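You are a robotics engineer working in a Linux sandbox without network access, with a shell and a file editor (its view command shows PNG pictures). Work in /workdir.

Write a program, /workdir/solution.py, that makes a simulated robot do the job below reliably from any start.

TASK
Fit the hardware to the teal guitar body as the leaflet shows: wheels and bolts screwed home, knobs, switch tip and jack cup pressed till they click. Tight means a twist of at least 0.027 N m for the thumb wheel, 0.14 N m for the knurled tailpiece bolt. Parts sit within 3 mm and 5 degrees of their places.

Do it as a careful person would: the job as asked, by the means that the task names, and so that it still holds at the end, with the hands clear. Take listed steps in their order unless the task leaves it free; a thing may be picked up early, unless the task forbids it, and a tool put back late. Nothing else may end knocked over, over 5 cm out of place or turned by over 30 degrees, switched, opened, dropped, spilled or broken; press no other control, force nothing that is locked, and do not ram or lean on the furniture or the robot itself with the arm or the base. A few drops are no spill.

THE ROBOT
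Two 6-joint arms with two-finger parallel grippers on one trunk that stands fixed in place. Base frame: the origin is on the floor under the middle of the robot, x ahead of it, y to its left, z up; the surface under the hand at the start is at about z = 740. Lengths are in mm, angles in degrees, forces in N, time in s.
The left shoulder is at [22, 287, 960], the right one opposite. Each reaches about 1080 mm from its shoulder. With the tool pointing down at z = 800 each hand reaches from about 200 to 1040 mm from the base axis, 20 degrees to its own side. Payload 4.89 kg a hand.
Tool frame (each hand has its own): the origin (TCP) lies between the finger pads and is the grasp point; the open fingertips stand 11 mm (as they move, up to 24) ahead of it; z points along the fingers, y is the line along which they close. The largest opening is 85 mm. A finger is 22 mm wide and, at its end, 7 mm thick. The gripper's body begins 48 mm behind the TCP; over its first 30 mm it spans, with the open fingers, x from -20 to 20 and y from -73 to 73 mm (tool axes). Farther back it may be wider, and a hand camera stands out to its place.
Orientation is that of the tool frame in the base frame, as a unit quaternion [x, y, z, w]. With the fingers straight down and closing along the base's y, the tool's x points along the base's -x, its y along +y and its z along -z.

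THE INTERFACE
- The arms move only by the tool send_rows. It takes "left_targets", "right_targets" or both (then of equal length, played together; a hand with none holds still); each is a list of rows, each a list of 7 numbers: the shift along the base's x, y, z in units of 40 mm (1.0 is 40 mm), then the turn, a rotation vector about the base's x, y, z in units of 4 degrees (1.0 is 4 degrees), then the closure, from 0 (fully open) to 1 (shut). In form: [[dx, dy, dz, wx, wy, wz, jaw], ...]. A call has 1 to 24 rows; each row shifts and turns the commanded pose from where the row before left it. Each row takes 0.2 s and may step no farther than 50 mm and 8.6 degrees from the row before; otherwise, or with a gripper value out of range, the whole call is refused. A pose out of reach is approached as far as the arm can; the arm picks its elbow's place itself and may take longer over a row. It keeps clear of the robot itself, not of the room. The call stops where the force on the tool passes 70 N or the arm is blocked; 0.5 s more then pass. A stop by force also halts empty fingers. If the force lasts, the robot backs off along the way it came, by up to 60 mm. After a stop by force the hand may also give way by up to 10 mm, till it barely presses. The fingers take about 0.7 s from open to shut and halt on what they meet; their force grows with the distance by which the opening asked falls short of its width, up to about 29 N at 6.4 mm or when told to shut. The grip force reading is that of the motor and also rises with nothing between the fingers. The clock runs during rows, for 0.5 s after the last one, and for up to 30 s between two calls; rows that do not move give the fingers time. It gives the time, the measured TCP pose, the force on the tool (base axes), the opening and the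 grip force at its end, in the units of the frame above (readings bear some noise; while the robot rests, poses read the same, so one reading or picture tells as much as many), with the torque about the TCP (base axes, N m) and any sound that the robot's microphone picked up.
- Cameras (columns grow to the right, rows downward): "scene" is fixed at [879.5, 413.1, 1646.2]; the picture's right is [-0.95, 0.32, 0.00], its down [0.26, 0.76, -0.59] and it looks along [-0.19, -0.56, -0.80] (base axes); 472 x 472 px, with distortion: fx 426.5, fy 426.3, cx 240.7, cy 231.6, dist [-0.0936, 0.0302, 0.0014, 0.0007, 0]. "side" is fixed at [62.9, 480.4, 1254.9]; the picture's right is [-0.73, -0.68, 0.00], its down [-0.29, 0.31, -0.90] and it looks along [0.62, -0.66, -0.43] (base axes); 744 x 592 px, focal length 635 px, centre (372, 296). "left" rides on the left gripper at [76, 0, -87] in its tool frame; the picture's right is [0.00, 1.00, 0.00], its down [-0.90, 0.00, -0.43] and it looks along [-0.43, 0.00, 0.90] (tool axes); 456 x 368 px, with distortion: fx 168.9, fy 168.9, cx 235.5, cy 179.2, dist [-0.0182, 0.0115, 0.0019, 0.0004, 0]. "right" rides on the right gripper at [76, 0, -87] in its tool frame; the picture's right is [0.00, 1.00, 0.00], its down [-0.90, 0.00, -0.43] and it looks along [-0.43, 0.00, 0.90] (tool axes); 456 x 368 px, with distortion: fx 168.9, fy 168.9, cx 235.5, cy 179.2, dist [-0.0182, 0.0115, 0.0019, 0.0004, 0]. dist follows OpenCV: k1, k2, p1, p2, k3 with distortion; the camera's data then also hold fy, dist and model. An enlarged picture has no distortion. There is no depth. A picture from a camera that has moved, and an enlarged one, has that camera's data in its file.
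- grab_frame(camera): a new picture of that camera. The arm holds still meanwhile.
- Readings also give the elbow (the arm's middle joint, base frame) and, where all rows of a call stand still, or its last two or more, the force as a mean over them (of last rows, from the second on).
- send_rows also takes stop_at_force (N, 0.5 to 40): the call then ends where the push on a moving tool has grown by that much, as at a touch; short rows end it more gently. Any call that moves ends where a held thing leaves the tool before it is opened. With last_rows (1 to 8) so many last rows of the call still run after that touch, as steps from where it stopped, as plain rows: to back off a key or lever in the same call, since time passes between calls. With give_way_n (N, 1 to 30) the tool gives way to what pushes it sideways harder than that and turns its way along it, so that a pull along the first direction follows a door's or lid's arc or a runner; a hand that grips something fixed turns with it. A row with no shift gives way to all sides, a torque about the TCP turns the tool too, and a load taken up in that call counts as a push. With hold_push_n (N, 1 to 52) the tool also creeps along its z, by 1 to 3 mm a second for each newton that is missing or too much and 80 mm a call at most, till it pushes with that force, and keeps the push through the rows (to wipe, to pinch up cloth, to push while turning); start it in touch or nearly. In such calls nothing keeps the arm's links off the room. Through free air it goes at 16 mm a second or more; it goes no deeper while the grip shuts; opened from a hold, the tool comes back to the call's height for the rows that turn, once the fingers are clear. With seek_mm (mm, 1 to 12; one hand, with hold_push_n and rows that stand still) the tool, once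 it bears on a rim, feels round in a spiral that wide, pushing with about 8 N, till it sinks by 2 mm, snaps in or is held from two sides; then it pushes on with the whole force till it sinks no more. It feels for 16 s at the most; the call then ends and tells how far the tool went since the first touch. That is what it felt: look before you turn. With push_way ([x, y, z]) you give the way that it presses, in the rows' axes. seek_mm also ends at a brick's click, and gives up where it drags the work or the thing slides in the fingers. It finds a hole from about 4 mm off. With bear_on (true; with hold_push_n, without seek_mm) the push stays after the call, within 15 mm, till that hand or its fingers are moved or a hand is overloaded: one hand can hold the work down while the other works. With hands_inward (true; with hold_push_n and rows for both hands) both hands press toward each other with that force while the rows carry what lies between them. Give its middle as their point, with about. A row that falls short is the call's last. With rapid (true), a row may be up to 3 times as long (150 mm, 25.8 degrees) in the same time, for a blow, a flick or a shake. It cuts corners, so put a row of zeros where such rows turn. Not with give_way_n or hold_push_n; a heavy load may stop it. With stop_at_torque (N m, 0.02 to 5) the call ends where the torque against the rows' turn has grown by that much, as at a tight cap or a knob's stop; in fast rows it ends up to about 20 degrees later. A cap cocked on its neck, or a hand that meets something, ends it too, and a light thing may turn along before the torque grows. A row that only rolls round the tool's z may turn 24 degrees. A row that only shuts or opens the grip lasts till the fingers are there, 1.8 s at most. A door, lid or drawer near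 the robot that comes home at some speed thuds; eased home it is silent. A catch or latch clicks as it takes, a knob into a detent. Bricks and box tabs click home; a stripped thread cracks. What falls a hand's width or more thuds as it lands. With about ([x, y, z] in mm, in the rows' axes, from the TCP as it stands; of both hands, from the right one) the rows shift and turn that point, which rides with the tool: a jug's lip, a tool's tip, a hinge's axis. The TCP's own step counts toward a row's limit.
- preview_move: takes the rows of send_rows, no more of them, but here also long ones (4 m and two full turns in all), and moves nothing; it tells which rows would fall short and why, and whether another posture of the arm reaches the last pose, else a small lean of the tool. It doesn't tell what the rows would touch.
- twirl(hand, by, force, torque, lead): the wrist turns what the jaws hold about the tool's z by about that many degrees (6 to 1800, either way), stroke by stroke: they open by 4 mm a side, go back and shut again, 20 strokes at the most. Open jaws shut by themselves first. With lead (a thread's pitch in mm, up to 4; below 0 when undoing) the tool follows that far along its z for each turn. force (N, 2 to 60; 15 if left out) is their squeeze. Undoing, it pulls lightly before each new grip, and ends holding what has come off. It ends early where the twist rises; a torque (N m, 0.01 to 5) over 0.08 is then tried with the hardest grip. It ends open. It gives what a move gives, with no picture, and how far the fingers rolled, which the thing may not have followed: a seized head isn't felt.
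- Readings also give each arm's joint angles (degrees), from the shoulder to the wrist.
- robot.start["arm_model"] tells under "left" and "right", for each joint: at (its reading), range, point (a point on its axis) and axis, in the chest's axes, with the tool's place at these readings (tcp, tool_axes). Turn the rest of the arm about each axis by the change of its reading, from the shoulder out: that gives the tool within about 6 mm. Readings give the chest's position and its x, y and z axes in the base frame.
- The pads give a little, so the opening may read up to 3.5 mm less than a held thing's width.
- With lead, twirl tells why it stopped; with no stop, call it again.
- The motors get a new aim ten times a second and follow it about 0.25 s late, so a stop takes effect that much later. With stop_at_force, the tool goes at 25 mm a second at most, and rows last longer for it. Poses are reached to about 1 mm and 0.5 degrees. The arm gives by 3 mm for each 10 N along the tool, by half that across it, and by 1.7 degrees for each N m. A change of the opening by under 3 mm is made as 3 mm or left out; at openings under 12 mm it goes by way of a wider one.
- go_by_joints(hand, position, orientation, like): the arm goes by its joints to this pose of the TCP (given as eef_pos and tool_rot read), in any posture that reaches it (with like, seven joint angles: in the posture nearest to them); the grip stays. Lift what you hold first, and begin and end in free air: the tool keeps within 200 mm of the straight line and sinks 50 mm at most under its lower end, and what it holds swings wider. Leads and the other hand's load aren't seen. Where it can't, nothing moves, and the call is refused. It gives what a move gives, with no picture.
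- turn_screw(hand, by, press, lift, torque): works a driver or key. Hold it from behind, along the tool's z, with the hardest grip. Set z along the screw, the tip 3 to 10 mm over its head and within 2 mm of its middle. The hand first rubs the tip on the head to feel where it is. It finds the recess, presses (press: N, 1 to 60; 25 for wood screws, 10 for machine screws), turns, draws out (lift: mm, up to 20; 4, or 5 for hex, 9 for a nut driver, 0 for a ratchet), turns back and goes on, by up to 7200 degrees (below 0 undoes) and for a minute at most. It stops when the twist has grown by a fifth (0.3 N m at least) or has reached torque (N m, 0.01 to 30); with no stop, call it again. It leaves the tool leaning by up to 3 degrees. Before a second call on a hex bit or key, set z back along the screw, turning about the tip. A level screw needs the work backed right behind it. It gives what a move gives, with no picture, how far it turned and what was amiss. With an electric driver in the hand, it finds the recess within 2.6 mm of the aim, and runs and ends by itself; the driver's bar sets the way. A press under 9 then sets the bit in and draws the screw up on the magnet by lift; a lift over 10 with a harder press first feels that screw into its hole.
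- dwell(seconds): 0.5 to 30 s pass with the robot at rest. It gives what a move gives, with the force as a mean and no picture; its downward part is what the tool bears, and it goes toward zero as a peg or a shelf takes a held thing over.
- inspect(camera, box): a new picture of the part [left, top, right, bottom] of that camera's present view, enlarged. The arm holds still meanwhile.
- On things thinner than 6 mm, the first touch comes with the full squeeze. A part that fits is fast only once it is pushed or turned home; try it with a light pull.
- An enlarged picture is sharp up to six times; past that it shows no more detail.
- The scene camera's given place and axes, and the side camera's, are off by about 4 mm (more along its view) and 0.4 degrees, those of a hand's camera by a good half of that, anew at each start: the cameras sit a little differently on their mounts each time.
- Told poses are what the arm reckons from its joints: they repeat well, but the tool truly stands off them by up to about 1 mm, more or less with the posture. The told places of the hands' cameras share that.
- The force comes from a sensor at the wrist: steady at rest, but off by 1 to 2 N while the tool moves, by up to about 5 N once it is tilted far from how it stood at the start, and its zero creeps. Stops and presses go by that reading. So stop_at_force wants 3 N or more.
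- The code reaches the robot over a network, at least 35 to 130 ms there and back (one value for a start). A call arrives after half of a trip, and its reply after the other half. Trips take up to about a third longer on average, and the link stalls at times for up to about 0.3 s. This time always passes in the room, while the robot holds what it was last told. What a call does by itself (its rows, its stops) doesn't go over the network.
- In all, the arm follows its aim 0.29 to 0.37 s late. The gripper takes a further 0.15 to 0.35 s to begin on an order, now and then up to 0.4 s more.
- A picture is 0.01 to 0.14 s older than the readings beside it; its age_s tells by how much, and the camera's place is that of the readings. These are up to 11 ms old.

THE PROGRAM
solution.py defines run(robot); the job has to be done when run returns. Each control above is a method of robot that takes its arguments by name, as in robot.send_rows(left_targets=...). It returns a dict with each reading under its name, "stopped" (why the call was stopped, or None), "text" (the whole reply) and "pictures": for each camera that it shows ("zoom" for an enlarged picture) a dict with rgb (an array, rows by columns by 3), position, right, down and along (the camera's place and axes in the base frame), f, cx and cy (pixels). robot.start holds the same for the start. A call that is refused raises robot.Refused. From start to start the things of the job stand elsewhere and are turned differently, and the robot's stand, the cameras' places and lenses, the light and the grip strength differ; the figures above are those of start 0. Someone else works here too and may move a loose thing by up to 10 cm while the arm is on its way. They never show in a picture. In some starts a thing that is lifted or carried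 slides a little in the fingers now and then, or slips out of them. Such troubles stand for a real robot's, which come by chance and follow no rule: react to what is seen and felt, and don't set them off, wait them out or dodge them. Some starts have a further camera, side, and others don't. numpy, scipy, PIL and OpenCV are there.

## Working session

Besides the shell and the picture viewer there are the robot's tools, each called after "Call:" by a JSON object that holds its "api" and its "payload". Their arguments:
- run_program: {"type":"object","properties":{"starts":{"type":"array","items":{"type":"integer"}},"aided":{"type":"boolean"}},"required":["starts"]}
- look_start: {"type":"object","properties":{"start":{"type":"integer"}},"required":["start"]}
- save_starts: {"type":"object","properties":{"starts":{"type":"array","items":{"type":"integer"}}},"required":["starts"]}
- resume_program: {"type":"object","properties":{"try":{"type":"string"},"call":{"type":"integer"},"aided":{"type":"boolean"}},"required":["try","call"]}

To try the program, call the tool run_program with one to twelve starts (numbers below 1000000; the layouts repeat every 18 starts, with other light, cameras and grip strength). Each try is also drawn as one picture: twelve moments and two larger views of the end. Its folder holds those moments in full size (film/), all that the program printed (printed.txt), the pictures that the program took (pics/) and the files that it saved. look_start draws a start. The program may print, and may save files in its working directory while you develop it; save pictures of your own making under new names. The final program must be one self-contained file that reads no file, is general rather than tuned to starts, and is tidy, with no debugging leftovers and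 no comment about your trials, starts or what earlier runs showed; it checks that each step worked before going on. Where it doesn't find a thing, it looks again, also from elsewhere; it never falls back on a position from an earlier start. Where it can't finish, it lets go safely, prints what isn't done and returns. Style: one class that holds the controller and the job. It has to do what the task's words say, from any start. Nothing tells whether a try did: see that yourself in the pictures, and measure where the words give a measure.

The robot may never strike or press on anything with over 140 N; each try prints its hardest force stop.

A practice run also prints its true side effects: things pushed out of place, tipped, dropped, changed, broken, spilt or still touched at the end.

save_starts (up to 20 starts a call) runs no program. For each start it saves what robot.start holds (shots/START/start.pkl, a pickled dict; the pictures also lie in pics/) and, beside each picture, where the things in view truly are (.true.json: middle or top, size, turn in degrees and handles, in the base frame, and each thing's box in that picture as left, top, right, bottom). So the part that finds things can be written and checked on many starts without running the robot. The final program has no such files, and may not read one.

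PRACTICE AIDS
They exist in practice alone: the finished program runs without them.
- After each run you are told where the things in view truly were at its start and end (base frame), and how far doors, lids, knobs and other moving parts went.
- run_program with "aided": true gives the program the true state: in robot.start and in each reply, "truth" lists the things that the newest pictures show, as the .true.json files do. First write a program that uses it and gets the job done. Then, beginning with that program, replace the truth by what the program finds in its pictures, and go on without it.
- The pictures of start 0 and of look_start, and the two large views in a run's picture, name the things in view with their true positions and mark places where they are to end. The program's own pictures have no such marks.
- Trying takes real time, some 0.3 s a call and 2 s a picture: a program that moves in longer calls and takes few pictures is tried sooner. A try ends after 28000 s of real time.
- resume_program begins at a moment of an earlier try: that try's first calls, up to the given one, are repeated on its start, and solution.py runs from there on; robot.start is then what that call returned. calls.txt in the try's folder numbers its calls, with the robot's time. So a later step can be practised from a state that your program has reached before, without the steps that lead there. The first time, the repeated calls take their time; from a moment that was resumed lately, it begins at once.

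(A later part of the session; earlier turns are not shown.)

```bash
cd /workdir; cat src/38_grasps.py src/40_motion.py
```

```text
# ---------------------------------------------------------------- grasps

def holds(part):
    """Where a part can be held: (frame at the top of the hold, width, depth, skew, shift along the fingers' width)."""
    model, slope = part.model, lean(part.pose)
    if model.long:
        level = np.degrees(np.arctan2(-part.pose[2, 1], part.pose[2, 2]))
        roll = 90 * round(level / 90)
        width, tall = (model.height, model.width) if roll % 180 else (model.width, model.height)
        top = tall - model.height + model.hold
        variants = [(skew, 0, 0) for skew in range(-45, 46, 15)] + [(0, shift, 0) for shift in (-31, -16, 16, 31)]
        variants += [(0, 0, twist) for twist in (-20, -10, 10, 20) if model is PICKUP]
        variants += [(0, shift, (level - roll) * share) for shift in (0, -20, 20) for share in (0.5, 1) if abs(level - roll) > 10]
        return [(part.pose @ frame(UP * model.height / 2, (roll + twist, 0, 0)) @ upright((shift, 0, top - tall / 2), flip + skew),
                 width, top - floor, abs(skew + twist), abs(shift))
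                for flip in (0, 180) for skew, shift, twist in variants for floor in ([0.68 * top] if roll else model.floors)]
    yaws = heading(part.pose[:3, 2]) + np.array([0, 180]) if 10 < slope < 170 else range(-150, 151, 15)
    if 45 < slope < 135:
        return [(upright(apply(part.pose, UP * model.hold), yaw) @ frame((shift, 0, 0)), model.width, model.width / 2 - 1, 0, abs(shift))
                for yaw in yaws for shift in (0, -4, 4, -8, 8)]
    return [(upright(apply(part.pose, UP * (model.hold if slope < 90 else floor)), yaw), model.width, model.hold - floor, 0, 0)
            for yaw in yaws for floor in model.floors]


def grasps(part):
    """Tool poses that take a part, each with a cost. A tilted finger holds it with its lower corner."""
    holdings = holds(part)
    deepest = max(depth for _, _, depth, _, _ in holdings)
    for base, width, depth, skew, shift in holdings:
        span = width / np.cos(np.radians(skew)) + 22 * np.tan(np.radians(skew))
        for tilt in range(-45, 56, 5) if not shift or part.model.long else range(-20, 21, 5):
            sine, cosine = abs(np.sin(np.radians(tilt))), np.cos(np.radians(tilt))
            edge = min(11, 0.5 * depth / max(sine, 1e-3))
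            tool = base @ tool_pose((0, 0, 0), 0, tilt) @ frame((np.sign(tilt) * (11 - edge), 0,
                                                                 (depth - edge * sine) / cosine - fingertip(width)))
            yaw = wrap(heading(tool[:3, 1]) - 90)
            cost = 0.6 * (180 - lean(tool)) + 0.06 * abs(yaw) + 3 * skew + 1.5 * shift + 10 * (depth < deepest)
            yield SimpleNamespace(tool=tool, width=width, span=span, awry=skew or shift, cost=cost)


def site_goals(model, site):
    """The poses in which a part may be let go on its site."""
    return [site @ upright(UP * model.release, yaw) for yaw in range(0, 360, 180 if model.long else 15)]


def alike(one, other, turn=15):
    """Whether two poses are much the same, but for a half turn about z."""
    return norm((one - other)[:3, 3]) < 10 and abs(np.diag(one[:3, :3].T @ other[:3, :3])).min() > np.cos(np.radians(turn))


def release_opening(part, goal):
    """The opening that frees a part in this pose; one that is left on its edge needs room to fall flat."""
    return min(part.width + 6 + 2 * part.model.width * abs(np.sin(np.radians(lean(goal)))) * (play(part.model, goal) == FREE_PLAY), 85)


# ---------------------------------------------------------------- the robot

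HANDS, OTHER = ("right", "left"), {"right": "left", "left": "right"}
LIFT, ATTEMPTS = 45, 8
HUBS = [(0, -90), (-60, 0), (-100, 150)]


class Trouble(Exception):
    """A step that did not work."""


def leg(start, end, stride=48):
    """Poses of an eased move, a row apart; the wrist never turns through its back."""
    first, last = tool_angles(start), tool_angles(end)
    yawed, tilted, leant = abs(last - first)
    rows = max(norm(end[:3, 3] - start[:3, 3]) / stride, np.hypot(yawed + leant, tilted) / 8.2)
    steps = np.linspace(0, 1, int(1.35 * rows) + 2)[1:]
    poses = []
    for share in 0.4 * steps + 0.3 * (1 - np.cos(np.pi * steps)):
        yaw, tilt, side = first + share * (last - first)
        poses.append(upright(start[:3, 3] + share * (end - start)[:3, 3], yaw) @ frame(turn=(0, tilt, 0))
                     @ frame(turn=(side, 0, 0)) @ frame(turn=(0, 180, 0)))
    return poses


def legs(way, stride=48):
    return [pose for start, end in zip(way, way[1:]) if not np.allclose(start, end, atol=0.01) for pose in leg(start, end, stride)]


def rolls(start, turn):
    """Poses, a row apart, of a roll about the tool's z."""
    return [start @ frame(turn=(0, 0, part)) for part in np.linspace(0, turn, int(abs(turn) / 22) + 2)[1:]]


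def closure_for(opening):
    return float(np.clip(1 - opening / 85, 0, 1))


class Fitter:
    """The controller and the job."""

    def __init__(self, robot):
        self.robot, self.state = robot, robot.start
        self.aim = {hand: self.pose(hand) for hand in HANDS}
        self.closure = dict.fromkeys(HANDS, 0.0)
        self.mount = {hand: inv(self.pose(hand)) @ camera_pose(robot.start["pictures"][hand]) for hand in HANDS}
        self.mount_error = dict.fromkeys(HANDS, frame())
        self.calibrated = set()
        self.body = self.mat = self.tray = self.leaflet = None
        self.table_end = MAP_CORNER[1]
        self.loose, self.fitted, self.doubtful, self.failed = [], [], [], []
        self.hand, self.held, self.last_seen = None, None, None
        self.ready = self.clicked = False
        self.solved = {}

    # ---- moving

    def pose(self, hand):
        pose = frame(self.state[hand + "_eef_pos"])
        pose[:3, :3] = Rotation.from_quat(self.state[hand + "_tool_rot"]).as_matrix()
        return pose

    def note(self, reply):
        self.state = reply
        self.clicked |= "snap" in reply["text"] or "click" in reply["text"]
        return reply["stopped"]

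    def follow(self, hand, poses, still=0, **options):
        """Takes the tool through poses that lie a row apart; tells why it was stopped, if it was."""
        poses = [self.aim[hand]] + poses + (poses or [self.aim[hand]])[-1:] * still
        rows = [[*map(float, np.r_[(b - a)[:3, 3] / 40, turn_between(a, b) / 4]), self.closure[hand]]
                for a, b in zip(poses, poses[1:])]
        for k in range(0, len(rows), 24):
            if self.note(self.robot.send_rows(**{hand + "_targets": rows[k:k + 24]}, **options)):
                self.aim[hand] = self.pose(hand)
                return self.state["stopped"]
            self.aim[hand] = poses[:k + 25][-1]
        return None

    def move(self, hand, *targets, stride=48, still=0):
        """A move in free air. The aim is kept in step with the readings, whose scatter is averaged out."""
        if stopped := self.follow(hand, legs([self.aim[hand], *targets], stride), still):
            raise Trouble(f"the arm was stopped ({stopped})")
        aim, pose = self.aim[hand], self.pose(hand)
        if still:
            shift, turn = (error * (1 if norm(error) > scatter else 0.35)
                           for error, scatter in (((pose - aim)[:3, 3], 1.4), (turn_between(aim, pose), 0.8)))
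            self.debug("   off", (pose - aim)[:3, 3], turn_between(aim, pose))
            self.aim[hand] = frame(aim[:3, 3] + shift, turn) @ shifted(aim, -aim[:3, 3])
            if norm(shift) > 8:
                raise Trouble("the arm does not get there")

    def rise(self, height, stride=25, still=0):
        self.move(self.hand, raised(self.aim[self.hand], height), stride=stride, still=still)

    def sink(self, height, step, force):
        """Lowers the TCP straight to a height; tells whether it met something on the way."""
        hand, start = self.hand, self.aim[self.hand]
        drop = start[2, 3] - height
        depths = np.linspace(0, drop, int(abs(drop) / step) + 2)[1:]
        met = self.follow(hand, [raised(start, -depth) for depth in depths], stop_at_force=force)
        if met and "as was asked" in met:
            self.aim[hand] = raised(start, self.pose(hand)[2, 3] - start[2, 3])
        return bool(met)

    def set_jaws(self, opening):
        self.closure[self.hand] = closure_for(opening)
        self.follow(self.hand, [], still=1)
        return self.state[self.hand + "_width"]

    # ---- keeping clear

    def faces(self):
        """Corners of the level faces above the table, the uppermost first."""
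        faces = [(self.body, *face) for face in BODY_FACES] + [(self.tray, TRAY_OUTLINE, 0), (self.mat, MAT_OUTLINE, 0)]
        return [apply(pose, [(x, y, z) for x, y in corners]) for pose, corners, z in faces if pose is not None]

    def standing(self, without=None):
        """Poses and models of all that is known to stand on the table, the tray and the body."""
        things = [(part.pose, part.model) for part in self.loose if part is not without]
        things += [] if self.tray is None else [(self.tray, PEGS)]
        return things + [(self.body @ frame(at), model) for at, model in STUDS + self.fitted if self.body is not None]

    def relief(self, without=None):
        """Map of the heights of the things, in cells of 1 mm."""
        return height_map(self.faces(), self.standing(without))

    def terrain(self, without=None, margin=0):
        """Map of the heights to keep clear of: the things, with a margin round them, the leaflet and the walls."""
        terrain = grown(self.relief(without), margin)
        if self.leaflet is None:
            return terrain
        heights = np.maximum(terrain, height_map([], [(self.leaflet, LEAFLET)]))
        column, row = cells((self.leaflet[0, 3] + 210, self.table_end - 15))
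        heights[:row] = heights[:, column:] = 2000
        return heights

    def reaches(self, hand, pose):
        """Whether the arm gets there, well inside its limits and clear of the other hand and the wall at the table's end."""
        key = hand, pose.round(2).tobytes()
        if key not in self.solved:
            self.solved[key] = arm_solve(self.robot.start["arm_model"][hand], shifted(pose, -np.array(self.state["chest position"])))
        if self.solved[key] is None:
            return False
        angles, points = self.solved[key]
        arm = np.vstack([np.linspace(points[3], points[4], 8), points[5:], pose[:3, 3]])
        return (angles[3] > 18 and abs(angles[6]) < 168 and 25 < abs(angles[5]) < 155
                and points[3:, 1].min() > self.table_end + 68
                and norm((arm - self.home(OTHER[hand])[:3, 3])[:, :2], axis=1).min() > 170)

    def route(self, hand, target, opening=None):
        """Corners of a clear way for the hand and what it holds, or None. Both ends are met from above."""
        start, width = self.aim[hand], self.state[hand + "_width"]
        terrain = self.terrain(self.held, 10)
        points = hand_points(min(width, opening or width), max(width, opening or width))
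        if self.held:
            points = np.vstack([points, apply(self.held.in_hand, self.held.model.points[::3])])

        def high(pose, height):
            return raised(pose, max(height - apply(pose, points)[:, 2].min(), 0))

        def over(pose, place):
            return shifted(pose, (*(place - pose[:3, 3])[:2], 0))

        ways = [[high(start, z), high(target, z)] for z in (TABLE + 55, TABLE + 85, TABLE + 130)]
        for at in HUBS if self.body is not None else ():
            hub = apply(self.body, (*at, 0))
            ways += [[first, over(first, hub), over(last, hub), last] for first, last in ways[1:3]]
        for way in ways:
            swept = np.vstack([apply(pose, points) for pose in legs(way, 12) or way])
            if clearance(terrain, swept) > 10 and all(self.reaches(hand, pose) for pose in legs(way)[1:]):
                return way + [target]
        return None

    def travel(self, hand, target, opening=None):
        """Brings a hand to a pose in free air, after the other one has made room; sets the jaws on the way."""
        if hand != self.hand:
            self.park(OTHER[hand])
            self.hand = hand
        way = self.route(hand, target, opening)
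        if way is None:
            raise Trouble("there is no clear way")
        if opening is not None and abs(opening - self.state[hand + "_width"]) > 1.5:
            if not np.allclose(way[0], self.aim[hand]):
                self.move(hand, way[0])
            self.closure[hand] = closure_for(opening)
        self.move(hand, *way, stride=32 if self.held else 48, still=1)

    def home(self, hand):
        y = 420 if hand == "left" else -350 if self.leaflet is None else max(-480, self.table_end + 220)
        return tool_pose((480 if hand == "left" else 400, y, 1000))

    def park(self, hand):
        if norm((self.home(hand) - self.aim[hand])[:3, 3]) > 20:
            self.move(hand, *self.route(hand, self.home(hand)) or [raised(self.aim[hand], 100)])

    # ---- looking

    def look(self, hand, points, margin, terrain=None):
        """Enlarged picture of some points and a margin (mm) round them."""
        lens, tool = self.robot.start["pictures"][hand], self.pose(hand)
        local = apply(inv(tool @ self.mount[hand] @ self.mount_error[hand]), np.atleast_2d(points))
        low, high = ((local[:, :2] + side * margin) / local[:, 2:] * lens["f"] + (lens["cx"], lens["cy"]) for side in (-1, 1))
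        size = np.array(lens["rgb"].shape[1::-1])
        extent = size * np.clip(((high.max(axis=0) - low.min(axis=0)) / size).max(), 1 / 6, 1) / 2
        middle = np.clip((high.max(axis=0) + low.min(axis=0)) / 2, extent, size - extent)
        picture = self.robot.inspect(camera=hand, box=[*map(float, np.r_[middle - extent, middle + extent])])["pictures"]["zoom"]
        camera = camera_pose(picture)
        camera[:3, 3] = tool[:3, 3] - camera[:3, :3] @ inv(self.mount[hand])[:3, 3]
        screens = [placed(planes, tool) for planes in finger_hulls(self.state[hand + "_width"])]
        return make_view(picture, camera @ self.mount_error[hand], screens, terrain)

    def viewpoint(self, point, distance, yaw, tilt=0, slant=15):
        """Tool pose whose camera sees a point from a distance, slant degrees off the tool's z."""
        pose = tool_pose(point, yaw, tilt)
        ray = np.array([-np.sin(np.radians(slant)), 0, np.cos(np.radians(slant))])
        return pose @ frame(-ray * distance - self.mount["right"][:3, 3])

    def calibrate(self, hand):
        """Finds how the hand's camera really sits by seeing the tailpiece holes from several sides."""
        sightings = []
        for yaws, distance in (((0, 20, -20), 320), ((0, 20, -20), 160), ((80, 60, 40), 160), ((-80, -60, -40), 160)):
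            poses = [self.viewpoint(self.body[:3, 3], distance, yaw, tilt, 25) for tilt in (0, -15, -25) for yaw in yaws]
            pose = next((pose for pose in poses if self.reaches(hand, pose) and self.route(hand, pose)), None)
            if pose is not None:
                self.travel(hand, pose, 85)
                view = self.look(hand, apply(self.body, HOLE_PAIR.points), 14)
                found, score = locate([view], HOLE_PAIR, [raised(self.body, z) for z in range(-9, 10, 2)], 14, (5, 5, 6, 0, 0, 2))
                self.debug('holes', (found - self.body)[:3, 3], score, view=view, fits=[(HOLE_PAIR, found)])
                if score > 0.5:
                    sightings.append((view, *traced(view, HOLE_PAIR, found)))
        if len(sightings) < 3:
            raise Trouble("the tailpiece holes are not to be seen")

        def misfit(x):
            errors = [x[:6] / (2, 2, 4, 0.2, 0.2, 0.2)]
            for view, points, pixels, normals in sightings:
                moved = SimpleNamespace(**{**vars(view), "pose": view.pose @ frame(x[:3], x[3:6])})
                body = self.body @ upright((*x[6:8], 0), x[8])
                errors.append(((project(moved, apply(body, points)) - pixels) * normals).sum(axis=1))
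            return np.concatenate(errors)

        x = least_squares(misfit, np.zeros(9), loss="soft_l1").x
        self.debug("calibrate", hand, len(sightings), x, np.std(misfit(x)))
        self.mount_error[hand] = self.mount_error[hand] @ frame(x[:3], x[3:6])
        self.body = self.body @ upright((*x[6:8], 0), x[8])
        self.calibrated.add(hand)
```

```bash
cd /workdir; cat src/45_survey.py
```

```text
    # ---- surveying

    def overlook(self, point, distance, yaws=(0, -45, 45, -90, 90)):
        """Brings a hand's camera over a point."""
        hands = sorted(HANDS, key=lambda hand: abs(point[1] - (250 if hand == "left" else -350)) - 150 * (hand == self.hand))
        for tilt, yaw, hand in itertools.product((0, -10, -20, -30), yaws, [self.hand] if self.held else hands):
            pose = self.viewpoint(point, distance, yaw, tilt, 7)
            if self.reaches(hand, pose) and self.route(hand, pose):
                self.travel(hand, pose, None if self.held else 85)
                return
        raise Trouble("there is no place to look from")

    def top_view(self, point, half):
        tiles = [apply(frame(point), grid((0, x), (0, y), [0])) for x in (-half, half) for y in (-half, half)]
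        return mosaic([self.look(self.hand, tile, 6) for tile in tiles], point, half)

    def glimpse_body(self):
        """Finds the body roughly with any camera, with the arms moved aside if they hide it."""
        pictures = self.robot.start["pictures"]
        for _ in range(2):
            pose, score = max((rough_body(make_view(picture, camera_pose(picture))) for picture in pictures.values()),
                              key=lambda fit: fit[1])
            self.debug("glimpse", pose[:2, 3], heading(pose[:3, 0]), score)
            if score > 0.5:
                self.body = pose
                return
            for hand in HANDS:
                self.park(hand)
            pictures = {camera: self.robot.grab_frame(camera=camera)["pictures"][camera] for camera in pictures}
        raise Trouble("the body is not to be seen")

    def find_body(self):
        """Measures the body's pose from above."""
        model = assembly(STUDS + self.fitted, BODY_MARKS)
        for yaws in ((0, 20, -20), (40, 0), (-40, 0)):
            middle = apply(self.body, BODY_MIDDLE)
            self.overlook(middle, 400, yaws)
            view = self.look(self.hand, middle, 240)
            rough, cover = rough_body(view)
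            poses = [swivelled(rough, BODY_MIDDLE, yaw) for yaw in range(-4, 5)]
            pose, score = locate([view], model, poses, 16, (8, 8, 3, 0, 0, 2))
            self.debug("body", (pose - self.body)[:3, 3], heading(pose[:3, 0]), cover, score, view=view)
            if cover > 0.4:
                self.body = upright((*pose[:2, 3], TABLE + BODY_HEIGHT), heading(pose[:3, 0]))
                if score > 0.5:
                    return
        raise Trouble("the body is not to be seen")

    def find_bounds(self):
        """Finds the leaflet and the table's end, to keep clear of them."""
        middle = apply(self.body, BODY_MIDDLE)
        for yaws in ((0, 20, -20), (30, 0), (-30, 0)):
            self.overlook(middle, 400, yaws)
            self.set_jaws(0)
            view = self.look(self.hand, middle, 2000)
            (leaflet, score), (end, clarity) = find_leaflet(view, middle[0] + 170), find_table_end(view, middle)
            self.debug("bounds", leaflet[:2, 3], heading(leaflet[:3, 0]), score, end, clarity, view=view)
            if min(score, clarity) > 0.4:
                self.leaflet, self.table_end = leaflet, end
                return
        raise Trouble("the leaflet or the table's end is not to be seen")

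    def find_tray(self, view, point):
        """Looks for the tray, and tells its two ends apart by the parts on it."""
        poses = [upright((*point[:2], TABLE + TRAY_HEIGHT), yaw) for yaw in range(0, 180, 3)]
        pose, score = locate([view], TRAY, poses, 110, (5, 5, 2, 0, 0, 3))
        ends = [upright((*pose[:2, 3], TABLE + TRAY_HEIGHT), heading(pose[:3, 0]) + turn) for turn in (0, 180)]
        self.debug("tray", pose[:2, 3], heading(pose[:3, 0]), score)
        if score > 0.55 and self.tray is not None:
            self.tray = min(ends, key=lambda end: norm(turn_between(self.tray, end)))
        elif score > 0.55:
            seated = [sum(locate([view], model, [end @ seat], 3, play(model, seat), 1)[1] > 0.6 for model, seat in TRAY_SEATS)
                      for end in ends]
            self.tray = ends[np.argmax(seated)] if max(seated) > 1 else None

    def missing(self, model):
        return model.count - sum(part.model is model for part in self.loose) - sum(other is model for _, other in self.fitted)

    def is_new(self, part):
        return self.missing(part.model) and not any(overlap(part, other) for other in self.loose)

    def enter(self, part):
        if self.is_new(part):
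            self.loose.append(part)
            self.debug("enter", part.model.name, middle_of(part.model, part.pose), lean(part.pose), part.score)

    def rest_place(self, view, pixel, height):
        """The spot under a point that shows at a pixel, at some height over the face that it rests on."""
        for corners in self.faces():
            point = on_plane(view, pixel, corners[0, 2] + height)
            if cv2.pointPolygonTest(corners[:, :2].astype(np.float32), tuple(point[:2]), False) > 0:
                return point - UP * height
        return on_plane(view, pixel, TABLE + height) - UP * height

    def likenesses(self, view):
        """For each missing kind of part, how far each pixel may belong to one: no wood, no teal and no known thing."""
        tone, light = tones(view)
        foreign = np.clip((abs(tone - 1.05) - 0.25) / 0.2, 0, 1) * ~teal(view.lab)
        foreign = cv2.morphologyEx(foreign, cv2.MORPH_CLOSE, np.ones((5, 5)))
        for pose, model in self.standing() + [(self.leaflet, LEAFLET)]:
            known = cv2.dilate(silhouette(view, model, pose), np.ones((3, 3)))
            foreign *= 1 - known
            if model is PICKUP and known.any():
                odd = known * ~teal(view.lab) * (norm(view.lab - np.percentile(view.lab[known > 0], 60, axis=0), axis=2) > 16)
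                on_top = cv2.morphologyEx(odd, cv2.MORPH_OPEN, np.ones((13, 13))) > 0
                foreign[on_top] = light[on_top] = 1
        return [(model, foreign if model is BLACK_KNOB else foreign * np.clip((light - 0.4) / 0.15, 0, 1))
                for model in HARDWARE if self.missing(model)]

    def spots(self, view, likeness, model, tilt):
        """Places, yaws and scores at which a part may rest at a tilt."""
        height = middle_of(model, resting(model, tilt, 0))[2]
        found = [(self.rest_place(view, pixel, height), yaw, score) for pixel, yaw, score in blobs(view, likeness, model, tilt, model.count + 2)]
        return [spot for spot in found if spot[0][1] > self.table_end]

    def trials(self, view, likeness, model):
        """Groups of poses worth fitting for a part, each as (poses, radius, handicap)."""
        for rank, tilt in enumerate(model.rests[:1] if model.long else model.rests):
            turns = range(-8, 9, 4) if model.long else (-20, 0, 20, 160, 180, 200) if tilt % 180 else [0]
            for spot, yaw, _ in self.spots(view, likeness, model, tilt):
                yield [shifted(resting(model, tilt, yaw + turn), spot) for turn in turns], 7, 0.15 * rank
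        for poses in LEANING_WHEELS if model is WHEEL and self.tray is not None else ():
            yield [self.tray @ pose for pose in poses], 2, -0.1

    def candidates(self, view):
        """Missing parts that a view from above seems to show, scored by their edges and their colour."""
        for model, likeness in self.likenesses(view):
            for poses, radius, handicap in self.trials(view, likeness, model):
                pose, score = locate([view], model, poses, radius, play(model, poses[0]), 2)
                mask = silhouette(view, model, pose)
                if score > 0.45 and in_sight(view, apply(pose, model.points)).mean() > 0.9 and colour_fits(view, model, mask):
                    yield SimpleNamespace(model=model, pose=pose, score=score + (stencil(mask) * likeness).sum() - handicap)

    def look_down(self, place):
        """A view from above on a place. The tray is looked for in it, if it is unknown or has moved."""
        point = np.array([*place[:2], TABLE])
        self.overlook(point, 420)
        view = self.top_view(point, 205)
        self.debug("survey", point, view=view)
        if self.tray is None or is_gone(view, TRAY, self.tray):
            self.find_tray(view, point)
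        return view

    def survey(self, places):
        """Looks down on some places and enters the parts that plainly show there."""
        views = []
        for place in places:
            with suppress(Trouble):
                views.append(self.look_down(apply(self.body, (*place, 0))))
        for view, (model, seat) in itertools.product(views, TRAY_SEATS if self.tray is not None else ()):
            pose, score = locate([view], model, [self.tray @ seat], 3, play(model, seat), 2)
            if score > 0.6 and norm((pose - self.tray @ seat)[:2, 3]) < 3:
                self.enter(SimpleNamespace(model=model, pose=pose, score=score))
        for least in (1.35, 1.05):
            for part in sorted((part for view in views for part in self.candidates(view)), key=lambda part: -part.score):
                if part.score > least:
                    self.enter(part)

    def suspects(self, view):
        """Missing parts that a view from above may show in any attitude, each with its other likely poses."""
        terrain = self.relief()
        for model, likeness in self.likenesses(view):
            spots = sorted((spot for tilt in model.rests for spot in self.spots(view, likeness, model, tilt)), key=lambda spot: -spot[2])
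            spots = [spot for k, spot in enumerate(spots) if all(norm(spot[0] - other[0]) > 12 for other in spots[:k])]
            for spot, yaw, _ in spots[:3]:
                poses = [shifted(pose, spot) for pose in attitudes(model, yaw)]
                poses += [on_top for pose in poses if 4 < ((on_top := settled(terrain, model, pose)) - pose)[2, 3] < 50]
                fits = []
                for others in filter(None, (scan(view, model, poses, radius, 30, 1) for radius in (9, 3))):
                    pose, score = locate([view], model, others[:8], 1, FREE_PLAY, 6)
                    if score > 0.35 and colour_fits(view, model, mask := silhouette(view, model, pose)):
                        fits.append(SimpleNamespace(model=model, pose=pose, others=others, score=score + (stencil(mask) * likeness).sum()))
                yield from sorted(fits, key=lambda fit: fit.score)[-1:]

    def side_views(self, point, margin):
        """Two close views of a point, from sides that lie well apart."""
        views, terrain = [], self.relief()
        for tilt, yaw in itertools.product((0, -15, 15, 30), (-60, 60, 0, -120, 120, -90, 90, -30, 30)):
            pose = self.viewpoint(point, 215, yaw, tilt, 22)
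            ray = unit(apply(pose, self.mount[self.hand][:3, 3]) - point)
            if (len(views) < 2 and all(ray @ unit(view.pose[:3, 3] - point) < 0.85 for view in views)
                    and self.reaches(self.hand, pose) and self.route(self.hand, pose)):
                self.travel(self.hand, pose, 85)
                views.append(self.look(self.hand, point, margin, terrain))
        if not views:
            raise Trouble("there is no place to look from")
        return views

    def examine(self, part, top):
        """Finds from close by how a suspected part lies, and adds to its score; that falls to 0 if it is no such part."""
        model = part.model
        views = self.side_views(middle_of(model, part.pose), model.radius + model.height / 2 + 18)
        part.pose, score = fit_fallen(top, views, model, [part.pose] + part.others)
        least = all_round(views, model, part.pose)
        self.debug("examine", model.name, middle_of(model, part.pose), lean(part.pose), least, score, part.score, views=views, fits=[(model, part.pose)])
        part.score = (part.score + least) * (score > model.clear and least > 0.25)

    def doubts(self, part):
        return sum(other.model is part.model and overlap(part, other) for other in self.doubtful)

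    def search(self, place):
        """Looks down on a place for the parts that have gone missing, however they lie."""
        view = self.look_down(place)
        self.loose = [part for part in self.loose if not is_gone(view, part.model, part.pose)]
        for part in sorted(self.suspects(view), key=lambda part: -part.score):
            if part.score > 0.75 and self.doubts(part) < 2 and self.is_new(part):
                self.examine(part, view)
                if part.score > 1.7:
                    self.enter(part)
                else:
                    self.doubtful.append(part)

    def find(self, model, site):
        """A loose part of a kind; those that are missing are looked for, first where one was last seen."""
        places = [apply(self.body, (*at, 0)) for at in LOOKOUTS + MORE_LOOKOUTS]
        if self.last_seen is not None:
            places = sorted(places + [self.last_seen], key=lambda place: norm((place - self.last_seen)[:2]))
        while places and self.missing(model):
            with suppress(Trouble):
                self.search(places.pop(0))
        for part in sorted(self.doubtful, key=lambda part: -part.score):
            if part.model is model and part.score and not any(other.model is model for other in self.loose):
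                self.enter(part)
        parts = [part for part in self.loose if part.model is model]
        if not parts:
            self.doubtful = []
            raise Trouble("it is nowhere to be seen")
        return min(parts, key=lambda part: norm((part.pose - site)[:2, 3]))
```

```bash
cd /workdir; cat src/50_handling.py
```

```text
    # ---- planning

    def room_for(self, terrain, tool, width, opening):
        return clearance(terrain, apply(tool, hand_points(width, opening))) > 0.3

    def works_at(self, hand, terrain, tool, width, opening):
        """Whether a hand can come down to a pose and work its fingers there."""
        return (abs(tool_angles(tool)[0]) < 165 and self.room_for(terrain, tool, width, opening)
                and self.reaches(hand, tool) and self.reaches(hand, raised(tool, LIFT + 10)))

    def delivery(self, hand, terrain, part, goals):
        """The one of these poses in which a hand can best leave a part that it holds, or None."""
        for goal in sorted(goals, key=lambda goal: -round((goal @ inv(part.in_hand))[1, 1], 2)):
            tool = goal @ inv(part.in_hand)
            if lean(tool) > 180 - part.model.steepest and self.works_at(hand, terrain, tool, part.width, release_opening(part, goal)):
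                return goal
        return None

    def way_to(self, part, terrain, goals, plain=False, near=False):
        """Hand, grasp and opening with which a part can be taken to one of the goals, or None."""
        stances, options = {goal[2, :3].round(2).tobytes(): goal for goal in goals}.values(), []
        for grasp in grasps(part) if goals else ():
            in_hand = gripped(part, grasp.tool)
            slant = min(180 - lean(goal @ inv(in_hand)) for goal in stances)
            if slant < 21 and not grasp.awry if plain else slant < part.model.steepest:
                cost = grasp.cost + slant + 30 * sum(alike(grasp.tool, tool) for tool in self.failed)
                options += [(cost + extra + (12 if near else 4) * (hand != self.hand), hand, grasp, in_hand, min(grasp.span + gap, 85), margin)
                            for hand in HANDS for gap, margin, extra in ((14, 4, 0), (6, 4, 8), (6, 0, 20))]
        for _, hand, grasp, in_hand, opening, margin in sorted(options, key=lambda option: option[0]):
            held = SimpleNamespace(model=part.model, in_hand=in_hand, width=grasp.width)
            if (self.works_at(hand, terrain, grasp.tool, grasp.width, opening + margin) and self.delivery(hand, terrain, held, goals) is not None
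                    and self.route(hand, raised(grasp.tool, LIFT), opening)):
                return SimpleNamespace(hand=hand, tool=grasp.tool, width=grasp.width, opening=opening, goals=goals, final=plain)
        return None

    def vacant(self, terrain, model, poses, points):
        """Those of a part's poses in which these points of it lie well within a bare piece of the body's top."""
        maps = [grown(terrain, side * (12 if model.long else 3)) for side in (-1, 1)]
        return [pose for pose in poses if all(abs(ground(heights, apply(pose, points)) - self.body[2, 3]).max() < 1 for heights in maps)]

    def spares(self, part, terrain, stances, yaws=range(0, 360, 15)):
        """Poses in which a part can be left in one of these stances on a spare place, the nearest first."""
        places = sorted((self.body @ frame((*at, 0)) for at in SPARE_PLACES), key=lambda place: norm((place - part.pose)[:2, 3]))
        poses = [place @ upright((0, 0, 0), yaw) @ stance for place in places for yaw in yaws for stance in stances
                 if part is self.held or norm((place - part.pose)[:2, 3]) > 25 or abs(lean(stance) - lean(part.pose)) > 10]
        return self.vacant(terrain, part.model, poses, part.model.points[::5])

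    def stages(self, part, terrain):
        """Sets of poses on the body that bring a part nearer to standing free, the best first.

        A long part that lies on its side is rolled most of the way up across the body's edge, where the lower finger has room.
        """
        model, side = part.model, 90 * round(lean(part.pose) / 90)
        yield (standing := self.spares(part, terrain, [frame(UP * max(0.5 - model.floors[0], 0))]))
        if model.long and side:
            ledges = self.vacant(terrain, model, [self.body @ ledge for ledge in LEDGES], model.points[model.points[:, 0] < -15])
            yield [ledge @ resting(model, way * (side - 62), yaw) for ledge in ledges for way in (-1, 1) for yaw in (0, 180)]
        for tilt in (tilt for tilt in model.rests if tilt % 180 and not model.long):
            for pose in self.spares(part, terrain, [resting(model, tilt, 0)], (120, -120, 90, -90)):
                if self.way_to(SimpleNamespace(model=model, pose=pose), terrain, standing):
                    yield [pose, pose @ upright((0, 0, 0), 180)]
        if side:
            yield self.spares(part, terrain, [resting(model, way * side, 0) for way in (-1, 1)])

    def plan(self, part, site, near):
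        """How to take a part: straight to its site if that can be done, or else a stage nearer to that; or None."""
        terrain = self.terrain(part)
        plans = itertools.chain([self.way_to(part, terrain, site_goals(part.model, site), True, near)] if lean(part.pose) < 10 else [],
                                (self.way_to(part, terrain, goals, False, near) for goals in self.stages(part, terrain)))
        return next(filter(None, plans), None)

    # ---- handling

    def sight(self, part):
        """Looks at a loose part from close by and corrects its pose; tells whether it is there."""
        model, lying = part.model, 45 < lean(part.pose) < 135 and not part.model.long
        view = self.look(self.hand, apply(part.pose, model.points), 14, self.relief(part))
        yaws = range(-12, 13, 3) if model.long else range(-20, 21, 10) if lying else [0]
        fits = [locate([view], model, [swivelled(part.pose, UP * model.height / 2, end + yaw) for yaw in yaws],
                       14, play(model, part.pose)) for end in ((0, 180) if lying else (0,))]
        pose, score = max(fits, key=lambda fit: fit[1])
        if play(model, part.pose) == FREE_PLAY:
            pose, score = likeliest([view], model, [pose, *fit_rests([view], model, part.pose)])
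        self.debug("sight", model.name, (pose - part.pose)[:3, 3], lean(pose), score, view=view, fits=[(model, pose)])
        if score > model.clear - 0.05:
            part.pose = pose
        return score > model.clear - 0.05

    def lose(self, part):
        self.loose = [other for other in self.loose if other is not part]
        self.last_seen, self.held, part.score = part.pose[:3, 3], None, 0

    def escapes(self, part, terrain):
        """Ways and distances by which a part can be slid toward open ground within reach, the best first."""
        points, middle = apply(part.pose, part.model.points), middle_of(part.model, part.pose)
        level, found = np.percentile(ground(terrain, points), 20), []
        higher = terrain > level + (4 if (ground(terrain, points) > level + 2).mean() > 0.02 else 2)
        room = np.minimum(cv2.distanceTransform((terrain < level + 6).astype(np.uint8), cv2.DIST_L2, 3), 40)
        for way in (upright(middle, yaw) for yaw in range(0, 360, 10)):
            stale = sum(alike(way, other, 35) and way[:3, 0] @ other[:3, 0] > 0 for other in self.failed)
            for distance in range(10, 121, 10):
                slid, end = points + way[:3, 0] * distance, apply(way, (distance, 0, 0))
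                if (ground(higher, slid).mean() > ground(higher, points).mean() + 0.03
                        or ground(terrain, end + way[:3, 0] * 15) < level - 4):
                    break
                gain = ground(room, slid).mean() - 0.05 * distance - 0.3 * max(norm(end[:2]) - 1000, 0)
                found += [(gain - 15 * stale, way, distance)] * (distance > 20)
        return [entry[1:] for entry in sorted(found, key=lambda entry: -entry[0])]

    def touches(self, part, way):
        """Poses of the shut fingers that slide a part along a way, each with how deep they then press: behind it, or on its top."""
        points = apply(inv(way) @ part.pose, part.model.points)
        behind = points[abs(points[:, 1]) < 11, 0].min() - 13, 0, np.interp(0.35, (0, 1), np.sort(points[:, 2])[[0, -1]])
        on_top = 0, 0, points[norm(points[:, :2], axis=1) < part.model.width * 0.6, 2].max()
        for point, press, yaws in ((behind, 0, heading(way[:3, 0]) + np.arange(0, 360, 90)), (on_top, 2.8, range(-150, 151, 30))):
            for tilt, yaw in itertools.product((0, 20, -20, 40, -40, -55), sorted(wrap(np.array(yaws)), key=abs)):
                yield tool_pose(apply(way, point), yaw, tilt) @ frame((11 * np.sign(tilt), 0, -fingertip(0))), press

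    def slide(self, part):
        """Slides a part that can't be taken toward open ground."""
        terrain, with_part = self.terrain(part), self.terrain()
        for way, distance in self.escapes(part, terrain)[:30]:
            for (tool, press), hand in itertools.product(self.touches(part, way), HANDS):
                path = [shifted(tool, way[:3, 0] * step) for step in range(0, distance + 1, 10)]
                if ((press or self.room_for(with_part, tool, 0, 0)) and all(self.works_at(hand, terrain, pose, 0, 4) for pose in path)
                        and self.route(hand, raised(tool, 35), 0)):
                    self.debug("slide", hand, tool[:3, 3], way[:3, 0] * distance, tool_angles(tool), press)
                    self.failed.append(way)
                    self.travel(hand, raised(tool, 35), 0)
                    if self.sink(tool[2, 3] - 1.5 * press, 2.5, 3):
                        self.rise(-2.8)
                    self.follow(hand, leg(self.aim[hand], shifted(self.aim[hand], way[:3, 0] * distance), 6), stop_at_force=5 + 2 * press)
                    part.pose = shifted(part.pose, (self.aim[hand] - tool)[:3, 3])
                    return self.move(hand, shifted(self.aim[hand], way[:3, 0] * (press - 2.8) + UP * 10), stride=10)
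        raise Trouble("there is no way to take it")

    def approach(self, part, site):
        """Brings a hand over a part; gives a plan for it that a close look has borne out."""
        for attempt in range(4):
            plan, expected = self.plan(part, site, attempt > 0), part.pose
            if plan is None:
                self.slide(part)
                raise Trouble("it lies too awkwardly")
            self.debug("plan", plan.hand, tool_angles(plan.tool), plan.tool[:3, 3], plan.opening, plan.final, lean(plan.goals[0]))
            self.failed.append(plan.tool)
            self.travel(plan.hand, raised(plan.tool, LIFT), plan.opening)
            self.failed.pop()
            if not self.sight(part):
                self.doubtful.append(part)
                raise Trouble("it is no longer there")
            plan.tool = part.pose @ inv(expected) @ plan.tool
            if (norm(turn_between(expected, part.pose)) < 6
                    and self.room_for(self.terrain(part), raised(plan.tool, 0.5), plan.width, plan.opening)):
                return plan
        raise Trouble("it does not lie still")

    def close_on(self, part, plan):
        """Comes down on a part and shuts the fingers on it, once more if they had to turn it first."""
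        hand, tool = self.hand, plan.tool
        self.failed.append(tool)
        self.move(hand, raised(tool, 30), raised(tool, 14), stride=25)
        for last in (False, False, False, True):
            if self.sink(tool[2, 3], 3.5, 5):
                if self.pose(hand)[2, 3] > tool[2, 3] + 3.5:
                    raise Trouble("the fingers met something")
                self.rise(1.2)
            width = self.set_jaws(0)
            if last or width < plan.width + 1.2 and self.pose(hand)[2, 3] < self.aim[hand][2, 3] + 2:
                break
            self.set_jaws(width + 7)
            self.aim[hand] = self.pose(hand)
        if not -4.5 < width - plan.width < max(3, 0.2 * plan.width * (not plan.final)):
            self.set_jaws(plan.opening)
            raise Trouble("the fingers did not close on it")
        self.failed.pop()
        part.in_hand, part.width = gripped(part, self.pose(hand)), plan.width

    def take(self, part, site):
        """Picks a part up and gives the plan that was followed. If that fails, the part has to be found anew."""
        try:
            self.close_on(part, plan := self.approach(part, site))
        except Trouble:
            self.lose(part)
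            raise
        self.held = part
        self.rise(25, 10)
        return plan

    def still_held(self):
        return self.state[self.hand + "_width"] > self.held.width - 5

    def check_hold(self):
        """Measures how the held part sits between the fingers; tells whether it could be made out."""
        part, tool = self.held, self.pose(self.hand)
        model, expected = part.model, tool @ part.in_hand
        if not self.still_held():
            raise Trouble("it slipped out of the fingers")
        view = self.look(self.hand, apply(expected, model.points), 6)
        thin = model.height < 6
        spread = (2, 1, 0.7, 1 + 3 * thin, 2, 2 * model.long)
        pose, score = locate([view], model, [expected], 7, spread)
        slid = [raised(expected, -drop) @ frame(turn=(roll, tilt, 0)) for drop in range(-2, 9, 2)
                for tilt in range(-12, 13, 4) for roll in (range(-15, 16, 5) if thin else [0])]
        other, other_score = locate([view], model, slid, 7, spread, 6)
        self.debug("   slid", (inv(expected) @ other)[:3, 3], turn_between(np.eye(4), inv(expected) @ other), other_score, score)
        if other_score > score + 0.08:
            pose, score = other, other_score
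        self.debug("hold", model.name, (inv(expected) @ pose)[:3, 3], turn_between(np.eye(4), inv(expected) @ pose), score, view=view, fits=[(model, pose)])
        if score > 0.35:
            part.in_hand = inv(tool) @ pose
        return score > 0.35

    def sight_site(self, site, feature):
        """Pose of a site, from a close look at the feature that stands there."""
        view = self.look(self.hand, apply(site, feature.points), 8)
        view.screens += [placed(planes, self.pose(self.hand) @ self.held.in_hand) for planes in self.held.model.hulls]
        pose, score = locate([view], feature, [site], 10, (3, 3, 0.5, 0, 0, 1 * self.held.model.long))
        self.debug("site", (pose - site)[:3, 3], turn_between(site, pose)[2], score, view=view, fits=[(feature, pose)])
        if score < 0.35:
            raise Trouble("its site is not to be seen")
        if norm((pose - site)[:2, 3]) > 3:
            self.body = shifted(self.body, (*(pose - site)[:2, 3], 0))
        return pose

    def bring(self, site, feature):
        """Carries the held part to just over its site."""
        part, hand, model = self.held, self.hand, self.held.model
        goal = self.delivery(hand, self.terrain(part), part, site_goals(model, site))
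        if goal is None:
            self.set_aside()
            raise Trouble("its site is out of reach")
        hover = raised(goal @ inv(part.in_hand), max(model.entry + 18, 40) - model.release)
        aside = hover[:3, 1] * (model.width / 2 + 32) if model.long else np.cross(hover[:3, 1], UP) * 12
        self.travel(hand, next((pose for pose in (shifted(hover, aside), shifted(hover, -aside)) if self.reaches(hand, pose)), hover))
        if not self.check_hold():
            self.set_aside()
            raise Trouble("it sits badly in the fingers")
        entry = raised(self.sight_site(site, feature) @ inv(site) @ goal @ inv(part.in_hand), model.entry - model.release)
        self.move(hand, raised(entry, max(14, 34 - model.entry)), raised(entry, 3), stride=20)

    def foot(self):
        """Height of the held part's foot over the body."""
        return (self.pose(self.hand) @ self.held.in_hand)[2, 3] - self.body[2, 3]

    def let_go(self, opening=None):
        part, self.held = self.held, None
        part.pose = self.pose(self.hand) @ part.in_hand
        self.set_jaws(opening or part.width + 6)

    def set_down(self, goals):
        """Leaves the held part in one of these poses on the body, to be taken anew. A long part left on its edge falls over."""
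        part, hand = self.held, self.hand
        goal = self.delivery(hand, self.terrain(part), part, goals)
        if goal is None:
            raise Trouble("there is no place to set it down")
        self.travel(hand, raised(goal @ inv(part.in_hand), 40))
        on_edge = play(part.model, goal) == FREE_PLAY
        if not on_edge:
            self.check_hold()
        tool, gap = goal @ inv(part.in_hand), apply(goal, part.model.points)[:, 2].min() - self.body[2, 3]
        self.move(hand, raised(tool, 10), stride=20)
        self.sink(tool[2, 3] - 4 * (gap < 0.5), 1.5, 3)
        self.let_go(release_opening(part, goal))
        part.pose = raised(goal, -gap)
        self.move(hand, self.aim[hand] @ frame(-UP * (25 + 20 * on_edge)), stride=10)
        if on_edge:
            self.lose(part)

    def set_aside(self):
        """Gets rid of the held part on a spare place."""
        part, terrain = self.held, self.terrain(self.held)
        part.pose = self.pose(self.hand) @ part.in_hand
        self.set_down(next((goals for goals in self.stages(part, terrain) if self.delivery(self.hand, terrain, part, goals) is not None), []))

    def fetch(self, model, site):
        """Takes a part, if need be by way of the spare places, so that it can go straight to its site."""
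        for _ in range(5):
            plan = self.take(self.find(model, site), site)
            if plan.final:
                return
            self.set_down(plan.goals)
        raise Trouble("there is no good hold on it")
```

```bash
cd /workdir; cat src/60_job.py; cat tmp/t10.py tmp/off.py
```

```text
    # ---- the steps

    def lower(self, model, feel):
        """Lowers the held part onto its site; where it stops on the rim, feel has it feel for its way."""
        hand = self.hand
        depth = self.pose(hand)[2, 3] - self.foot() + model.release - 1.5
        self.sink(depth, 1.5, 4)
        self.debug("foot", model.name, self.foot())
        if model.release + 2.5 < self.foot() < model.entry - 1.5:
            self.sink(depth, 1.5, 8)
            self.debug("foot again", model.name, self.foot())
        elif feel and model.release + 2.5 < self.foot() < model.entry + 2.5:
            self.follow(hand, [], still=3, hold_push_n=6, seek_mm=3, push_way=[0, 0, -1])
            self.aim[hand] = self.pose(hand)
            self.debug("felt", model.name, self.foot())
        if not self.still_held():
            raise Trouble("it slipped out of the fingers")
        if self.foot() > model.release + 2.5:
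            return False
        if model.push:
            self.sink(depth + model.seat - model.release - 0.3 * model.push, 1.5, model.push)
            self.debug("pushed", self.foot(), self.clicked)
        return True

    def put_on(self, model, at, feature):
        """Brings a part to its site and lets it go there."""
        if not self.held:
            self.fetch(model, self.body @ frame((*at, 0)))
        self.clicked = False
        for feel in (False, True, True):
            self.bring(self.body @ frame((*at, 0)), feature)
            if self.lower(model, feel):
                part = self.held
                self.let_go()
                self.lose(part)
                return
        self.set_aside()
        raise Trouble("it does not go onto its site")

    def upright_over(self, point, width, opening, yaws=range(-150, 151, 15)):
        """A hand and its upright pose with the fingertips at a point."""
        terrain = self.terrain()
        yaws = sorted(yaws, key=lambda yaw: abs(yaw - tool_angles(self.aim[self.hand])[0]))
        for hand, yaw in itertools.product(sorted(HANDS, key=lambda hand: hand != self.hand), yaws):
            tool = tool_pose(point + UP * fingertip(width), yaw)
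            if self.works_at(hand, terrain, tool, width, opening):
                return hand, tool
        raise Trouble("its site is out of reach")

    def on_site(self, model, at):
        """Looks at a site from above; gives the pose of the part that is on it, or None."""
        site, opening = self.body @ frame((*at, 0)), model.width + 6
        hand, tool = self.upright_over(apply(site, UP * 52), opening, opening)
        self.travel(hand, tool, opening)
        view = self.look(hand, apply(raised(site, model.seat), model.points), 10, self.relief())
        top = model.release if model.pitch or model.clicks else model.seat
        poses = [raised(site, height) for height in np.arange(model.seat, top + 5, 2.0)]
        pose, score = locate([view], model, poses, 5, (1, 1, 3, 0, 0, 1 * model.long))
        offset = (inv(site) @ pose)[:3, 3]
        self.debug("on site", model.name, offset, turn_between(site, pose)[2], score, view=view, fits=[(model, pose)])
        there = score > model.clear and norm(offset[:2]) < model.slack and model.seat - 3 < offset[2] < top + 3
        return pose if there else None

    def tighten(self, model, idle):
        """Rolls the gripping fingers on in small steps; tells whether the part then bore its twist."""
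        most = 0
        for _ in range(10):
            self.follow(self.hand, rolls(self.aim[self.hand], 3), still=2)
            most = max(most, self.state[self.hand + "_torque"][2] - idle)
            if most > model.twist + 0.07:
                break
        self.debug("tighten", most)
        return most > model.twist + 0.025

    def screw(self, model, pose):
        """Screws a part home in half turns. The open fingers go back above it, clear of its neighbours."""
        point = np.array([*pose[:2, 3], self.body[2, 3] + model.seat + model.hold - 5.2])
        hand, tool = self.upright_over(point, model.width, model.width + 5, [90 + wrap(heading(self.body[:3, 0]), 90)])
        self.travel(hand, raised(tool, 20), model.width + 5)
        for _ in range(int(2 * (model.release - model.seat) / model.pitch) + 6):
            if self.sink(tool[2, 3], 5, 4) and self.pose(hand)[2, 3] > tool[2, 3] + 2.5:
                raise Trouble("the fingers met something")
            if abs(self.set_jaws(0) - model.width) > 3:
                raise Trouble("the fingers did not close on it")
            idle = self.state[hand + "_torque"][2]
            tight = self.follow(hand, rolls(self.aim[hand], 180), stop_at_torque=0.09) and self.tighten(model, idle)
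            self.set_jaws(model.width + 5)
            above = raised(self.aim[hand], 13)
            if tight:
                return self.move(hand, above)
            self.follow(hand, [above, above] + rolls(above, tool_angles(above)[0] - tool_angles(tool)[0]))
            self.move(hand, raised(tool, 13), still=1)
        raise Trouble("it does not get tight")

    def press(self, model, pose):
        """Presses a part with the shut fingers, ever harder, till it clicks."""
        hand, tool = self.upright_over(apply(pose, UP * (model.height + 8)), 0, 0)
        self.set_jaws(0)
        self.travel(hand, tool, 0)
        home = self.body[2, 3] + model.seat + model.height + fingertip(0)
        for force in (18, 28, 38):
            self.sink(home - 0.3 * force - 3, 1.5, force)
            self.debug("press", force, self.pose(hand)[2, 3] - home, self.clicked)
            if self.clicked:
                return
        if self.pose(hand)[2, 3] > home + 1:
            raise Trouble("it does not click home")

    def fit(self, model, at, feature, again):
        """One step of the leaflet. When it is tried again, the part may be on its site already."""
        self.clicked, pose = False, None
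        if again and not self.held:
            pose = self.on_site(model, at)
            if pose is None and self.fitted and self.fitted[-1][1] is TAILPIECE and self.on_site(TAILPIECE, (0, 0)) is None:
                self.last_seen = apply(self.body, self.fitted.pop()[0])
                raise Trouble("the tailpiece has shifted")
        if pose is None:
            self.put_on(model, at, feature)
            pose = self.on_site(model, at)
        if pose is None:
            raise Trouble("it is not on its site")
        if model.pitch:
            self.screw(model, pose)
        if model.clicks and not self.clicked:
            self.press(model, pose)
        if model.pitch or model.clicks:
            pose = self.on_site(model, at)
            if pose is None or pose[2, 3] > self.body[2, 3] + model.seat + 2.5:
                raise Trouble("it is not home")
        self.fitted.append(((*at, model.seat), model))
        self.last_seen, self.doubtful, self.failed = None, [], []

    def get_clear(self):
        """Gets the hand away from the work after something has failed."""
        if self.held and not self.still_held():
            self.held.pose = self.pose(self.hand)
            self.lose(self.held)
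        if not self.held and self.closure[self.hand] == 1:
            self.set_jaws(self.state[self.hand + "_width"] + 6)
        if self.pose(self.hand)[2, 3] < self.body[2, 3] + 120:
            self.rise(40)

    def recover(self, attempt):
        self.get_clear()
        self.find_body()
        if self.held and attempt > 1:
            self.set_aside()

    # ---- the job

    def get_ready(self):
        if self.body is None:
            self.glimpse_body()
        self.find_body()
        self.mat = raised(self.body, MAT_HEIGHT - BODY_HEIGHT)
        self.find_bounds()
        for hand in HANDS[::-1]:
            if hand not in self.calibrated:
                self.calibrate(hand)
        self.survey(LOOKOUTS)
        if self.tray is None:
            self.loose = []
            self.survey(MORE_LOOKOUTS + LOOKOUTS)
        self.ready = True

    def work(self):
        """Takes the steps in their order, each with several attempts."""
        attempt = failures = 0
        while len(self.fitted) < len(STEPS):
            try:
                if not self.ready:
                    self.get_ready()
                    attempt = 0
                self.debug("=== step", STEPS[len(self.fitted)][0].name, attempt)
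                if attempt:
                    self.recover(attempt)
                self.fit(*STEPS[len(self.fitted)], again=attempt > 0)
                attempt = 0
            except (Trouble, self.robot.Refused) as trouble:
                self.debug("TROUBLE", str(trouble))
                attempt, failures = attempt + 1, failures + 1
                if attempt == ATTEMPTS or failures == 4 * ATTEMPTS:
                    raise

    def let_go_safely(self):
        """Puts down what is still held: on a spare place, or else on whatever is under it."""
        with suppress(Trouble, self.robot.Refused):
            self.get_clear()
            if self.held:
                self.set_aside()
        if self.held:
            self.sink(TABLE, 3, 3)
            self.let_go()

    def run(self):
        try:
            self.work()
        except (Trouble, self.robot.Refused) as trouble:
            left = [model.name for model, _, _ in STEPS[len(self.fitted):]]
            print(f"Stopped at the {left[0]}: {trouble}. Not done: {', '.join(left)}.")
            if self.hand:
                self.let_go_safely()
        for hand in sorted(HANDS, key=lambda hand: hand != self.hand):
            with suppress(Trouble, self.robot.Refused):
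                self.park(hand)
exec(open('/workdir/tmp/t1.py').read().split("if __name__")[0])
def trial(run,call,model,pose,at):
    s=snap(run,call); part=SimpleNamespace(model=model,pose=pose); s.loose.append(part); site=s.body@frame((*at,0))
    s.travel=lambda *a,**k: None; s.sink=lambda *a: False; s.rise=s.move=s.follow=lambda *a,**k: None
    for k in range(3):
        pl,g=show(s,part,site)
        if pl: break
        t=time.time(); p0=part.pose; out=[]; s.debug=lambda *a,**k:(print(*a),out.append(a))
        try: s.slide(part)
        except Trouble as e: print(e,time.time()-t); break
        part.pose=shifted(p0,out[-1][3]); print('   t',time.time()-t)
trial('023_start107',62,PICKUP,upright((797,-203,742),77)@frame(turn=(0,4,0))@frame(turn=(0,0,0)),CAVITIES[0])
trial('023_start93',93,PICKUP,upright((1025,-650,740),3),CAVITIES[1])
trial('023_start103',489,TAILPIECE,upright((643,-189,785),0),(0,0))
import glob,pickle,sys,os
exec("".join(open(f).read() for f in sorted(glob.glob("/workdir/src/*.py"))+["/workdir/tmp/dev.py"]))
def snap(run,call=None,step=None):
    d=glob.glob(f'/workdir/runs/{run}*')[0]
    if call is None: call=int([l for l in open(d+'/log.txt') if '=== step '+step in l][0].split()[-1])
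    p=pickle.Unpickler(open(f'{d}/snap_{call}.pkl','rb')); p.persistent_load=lambda k: globals()[k]
    v,start=p.load(); s=Fitter.__new__(Fitter); vars(s).update(v); s.solved={}; s.failed=[]; s.doubtful=[]; s.robot=SimpleNamespace(start=start)
    s.state={'chest position':[0,0,960],'right_width':85,'left_width':85}
    for h in HANDS: s.state[h+'_eef_pos']=s.aim[h][:3,3]; s.state[h+'_tool_rot']=Rotation.from_matrix(s.aim[h][:3,:3]).as_quat()
    s.debug=lambda *a,**k: print(*a)
    return s
```

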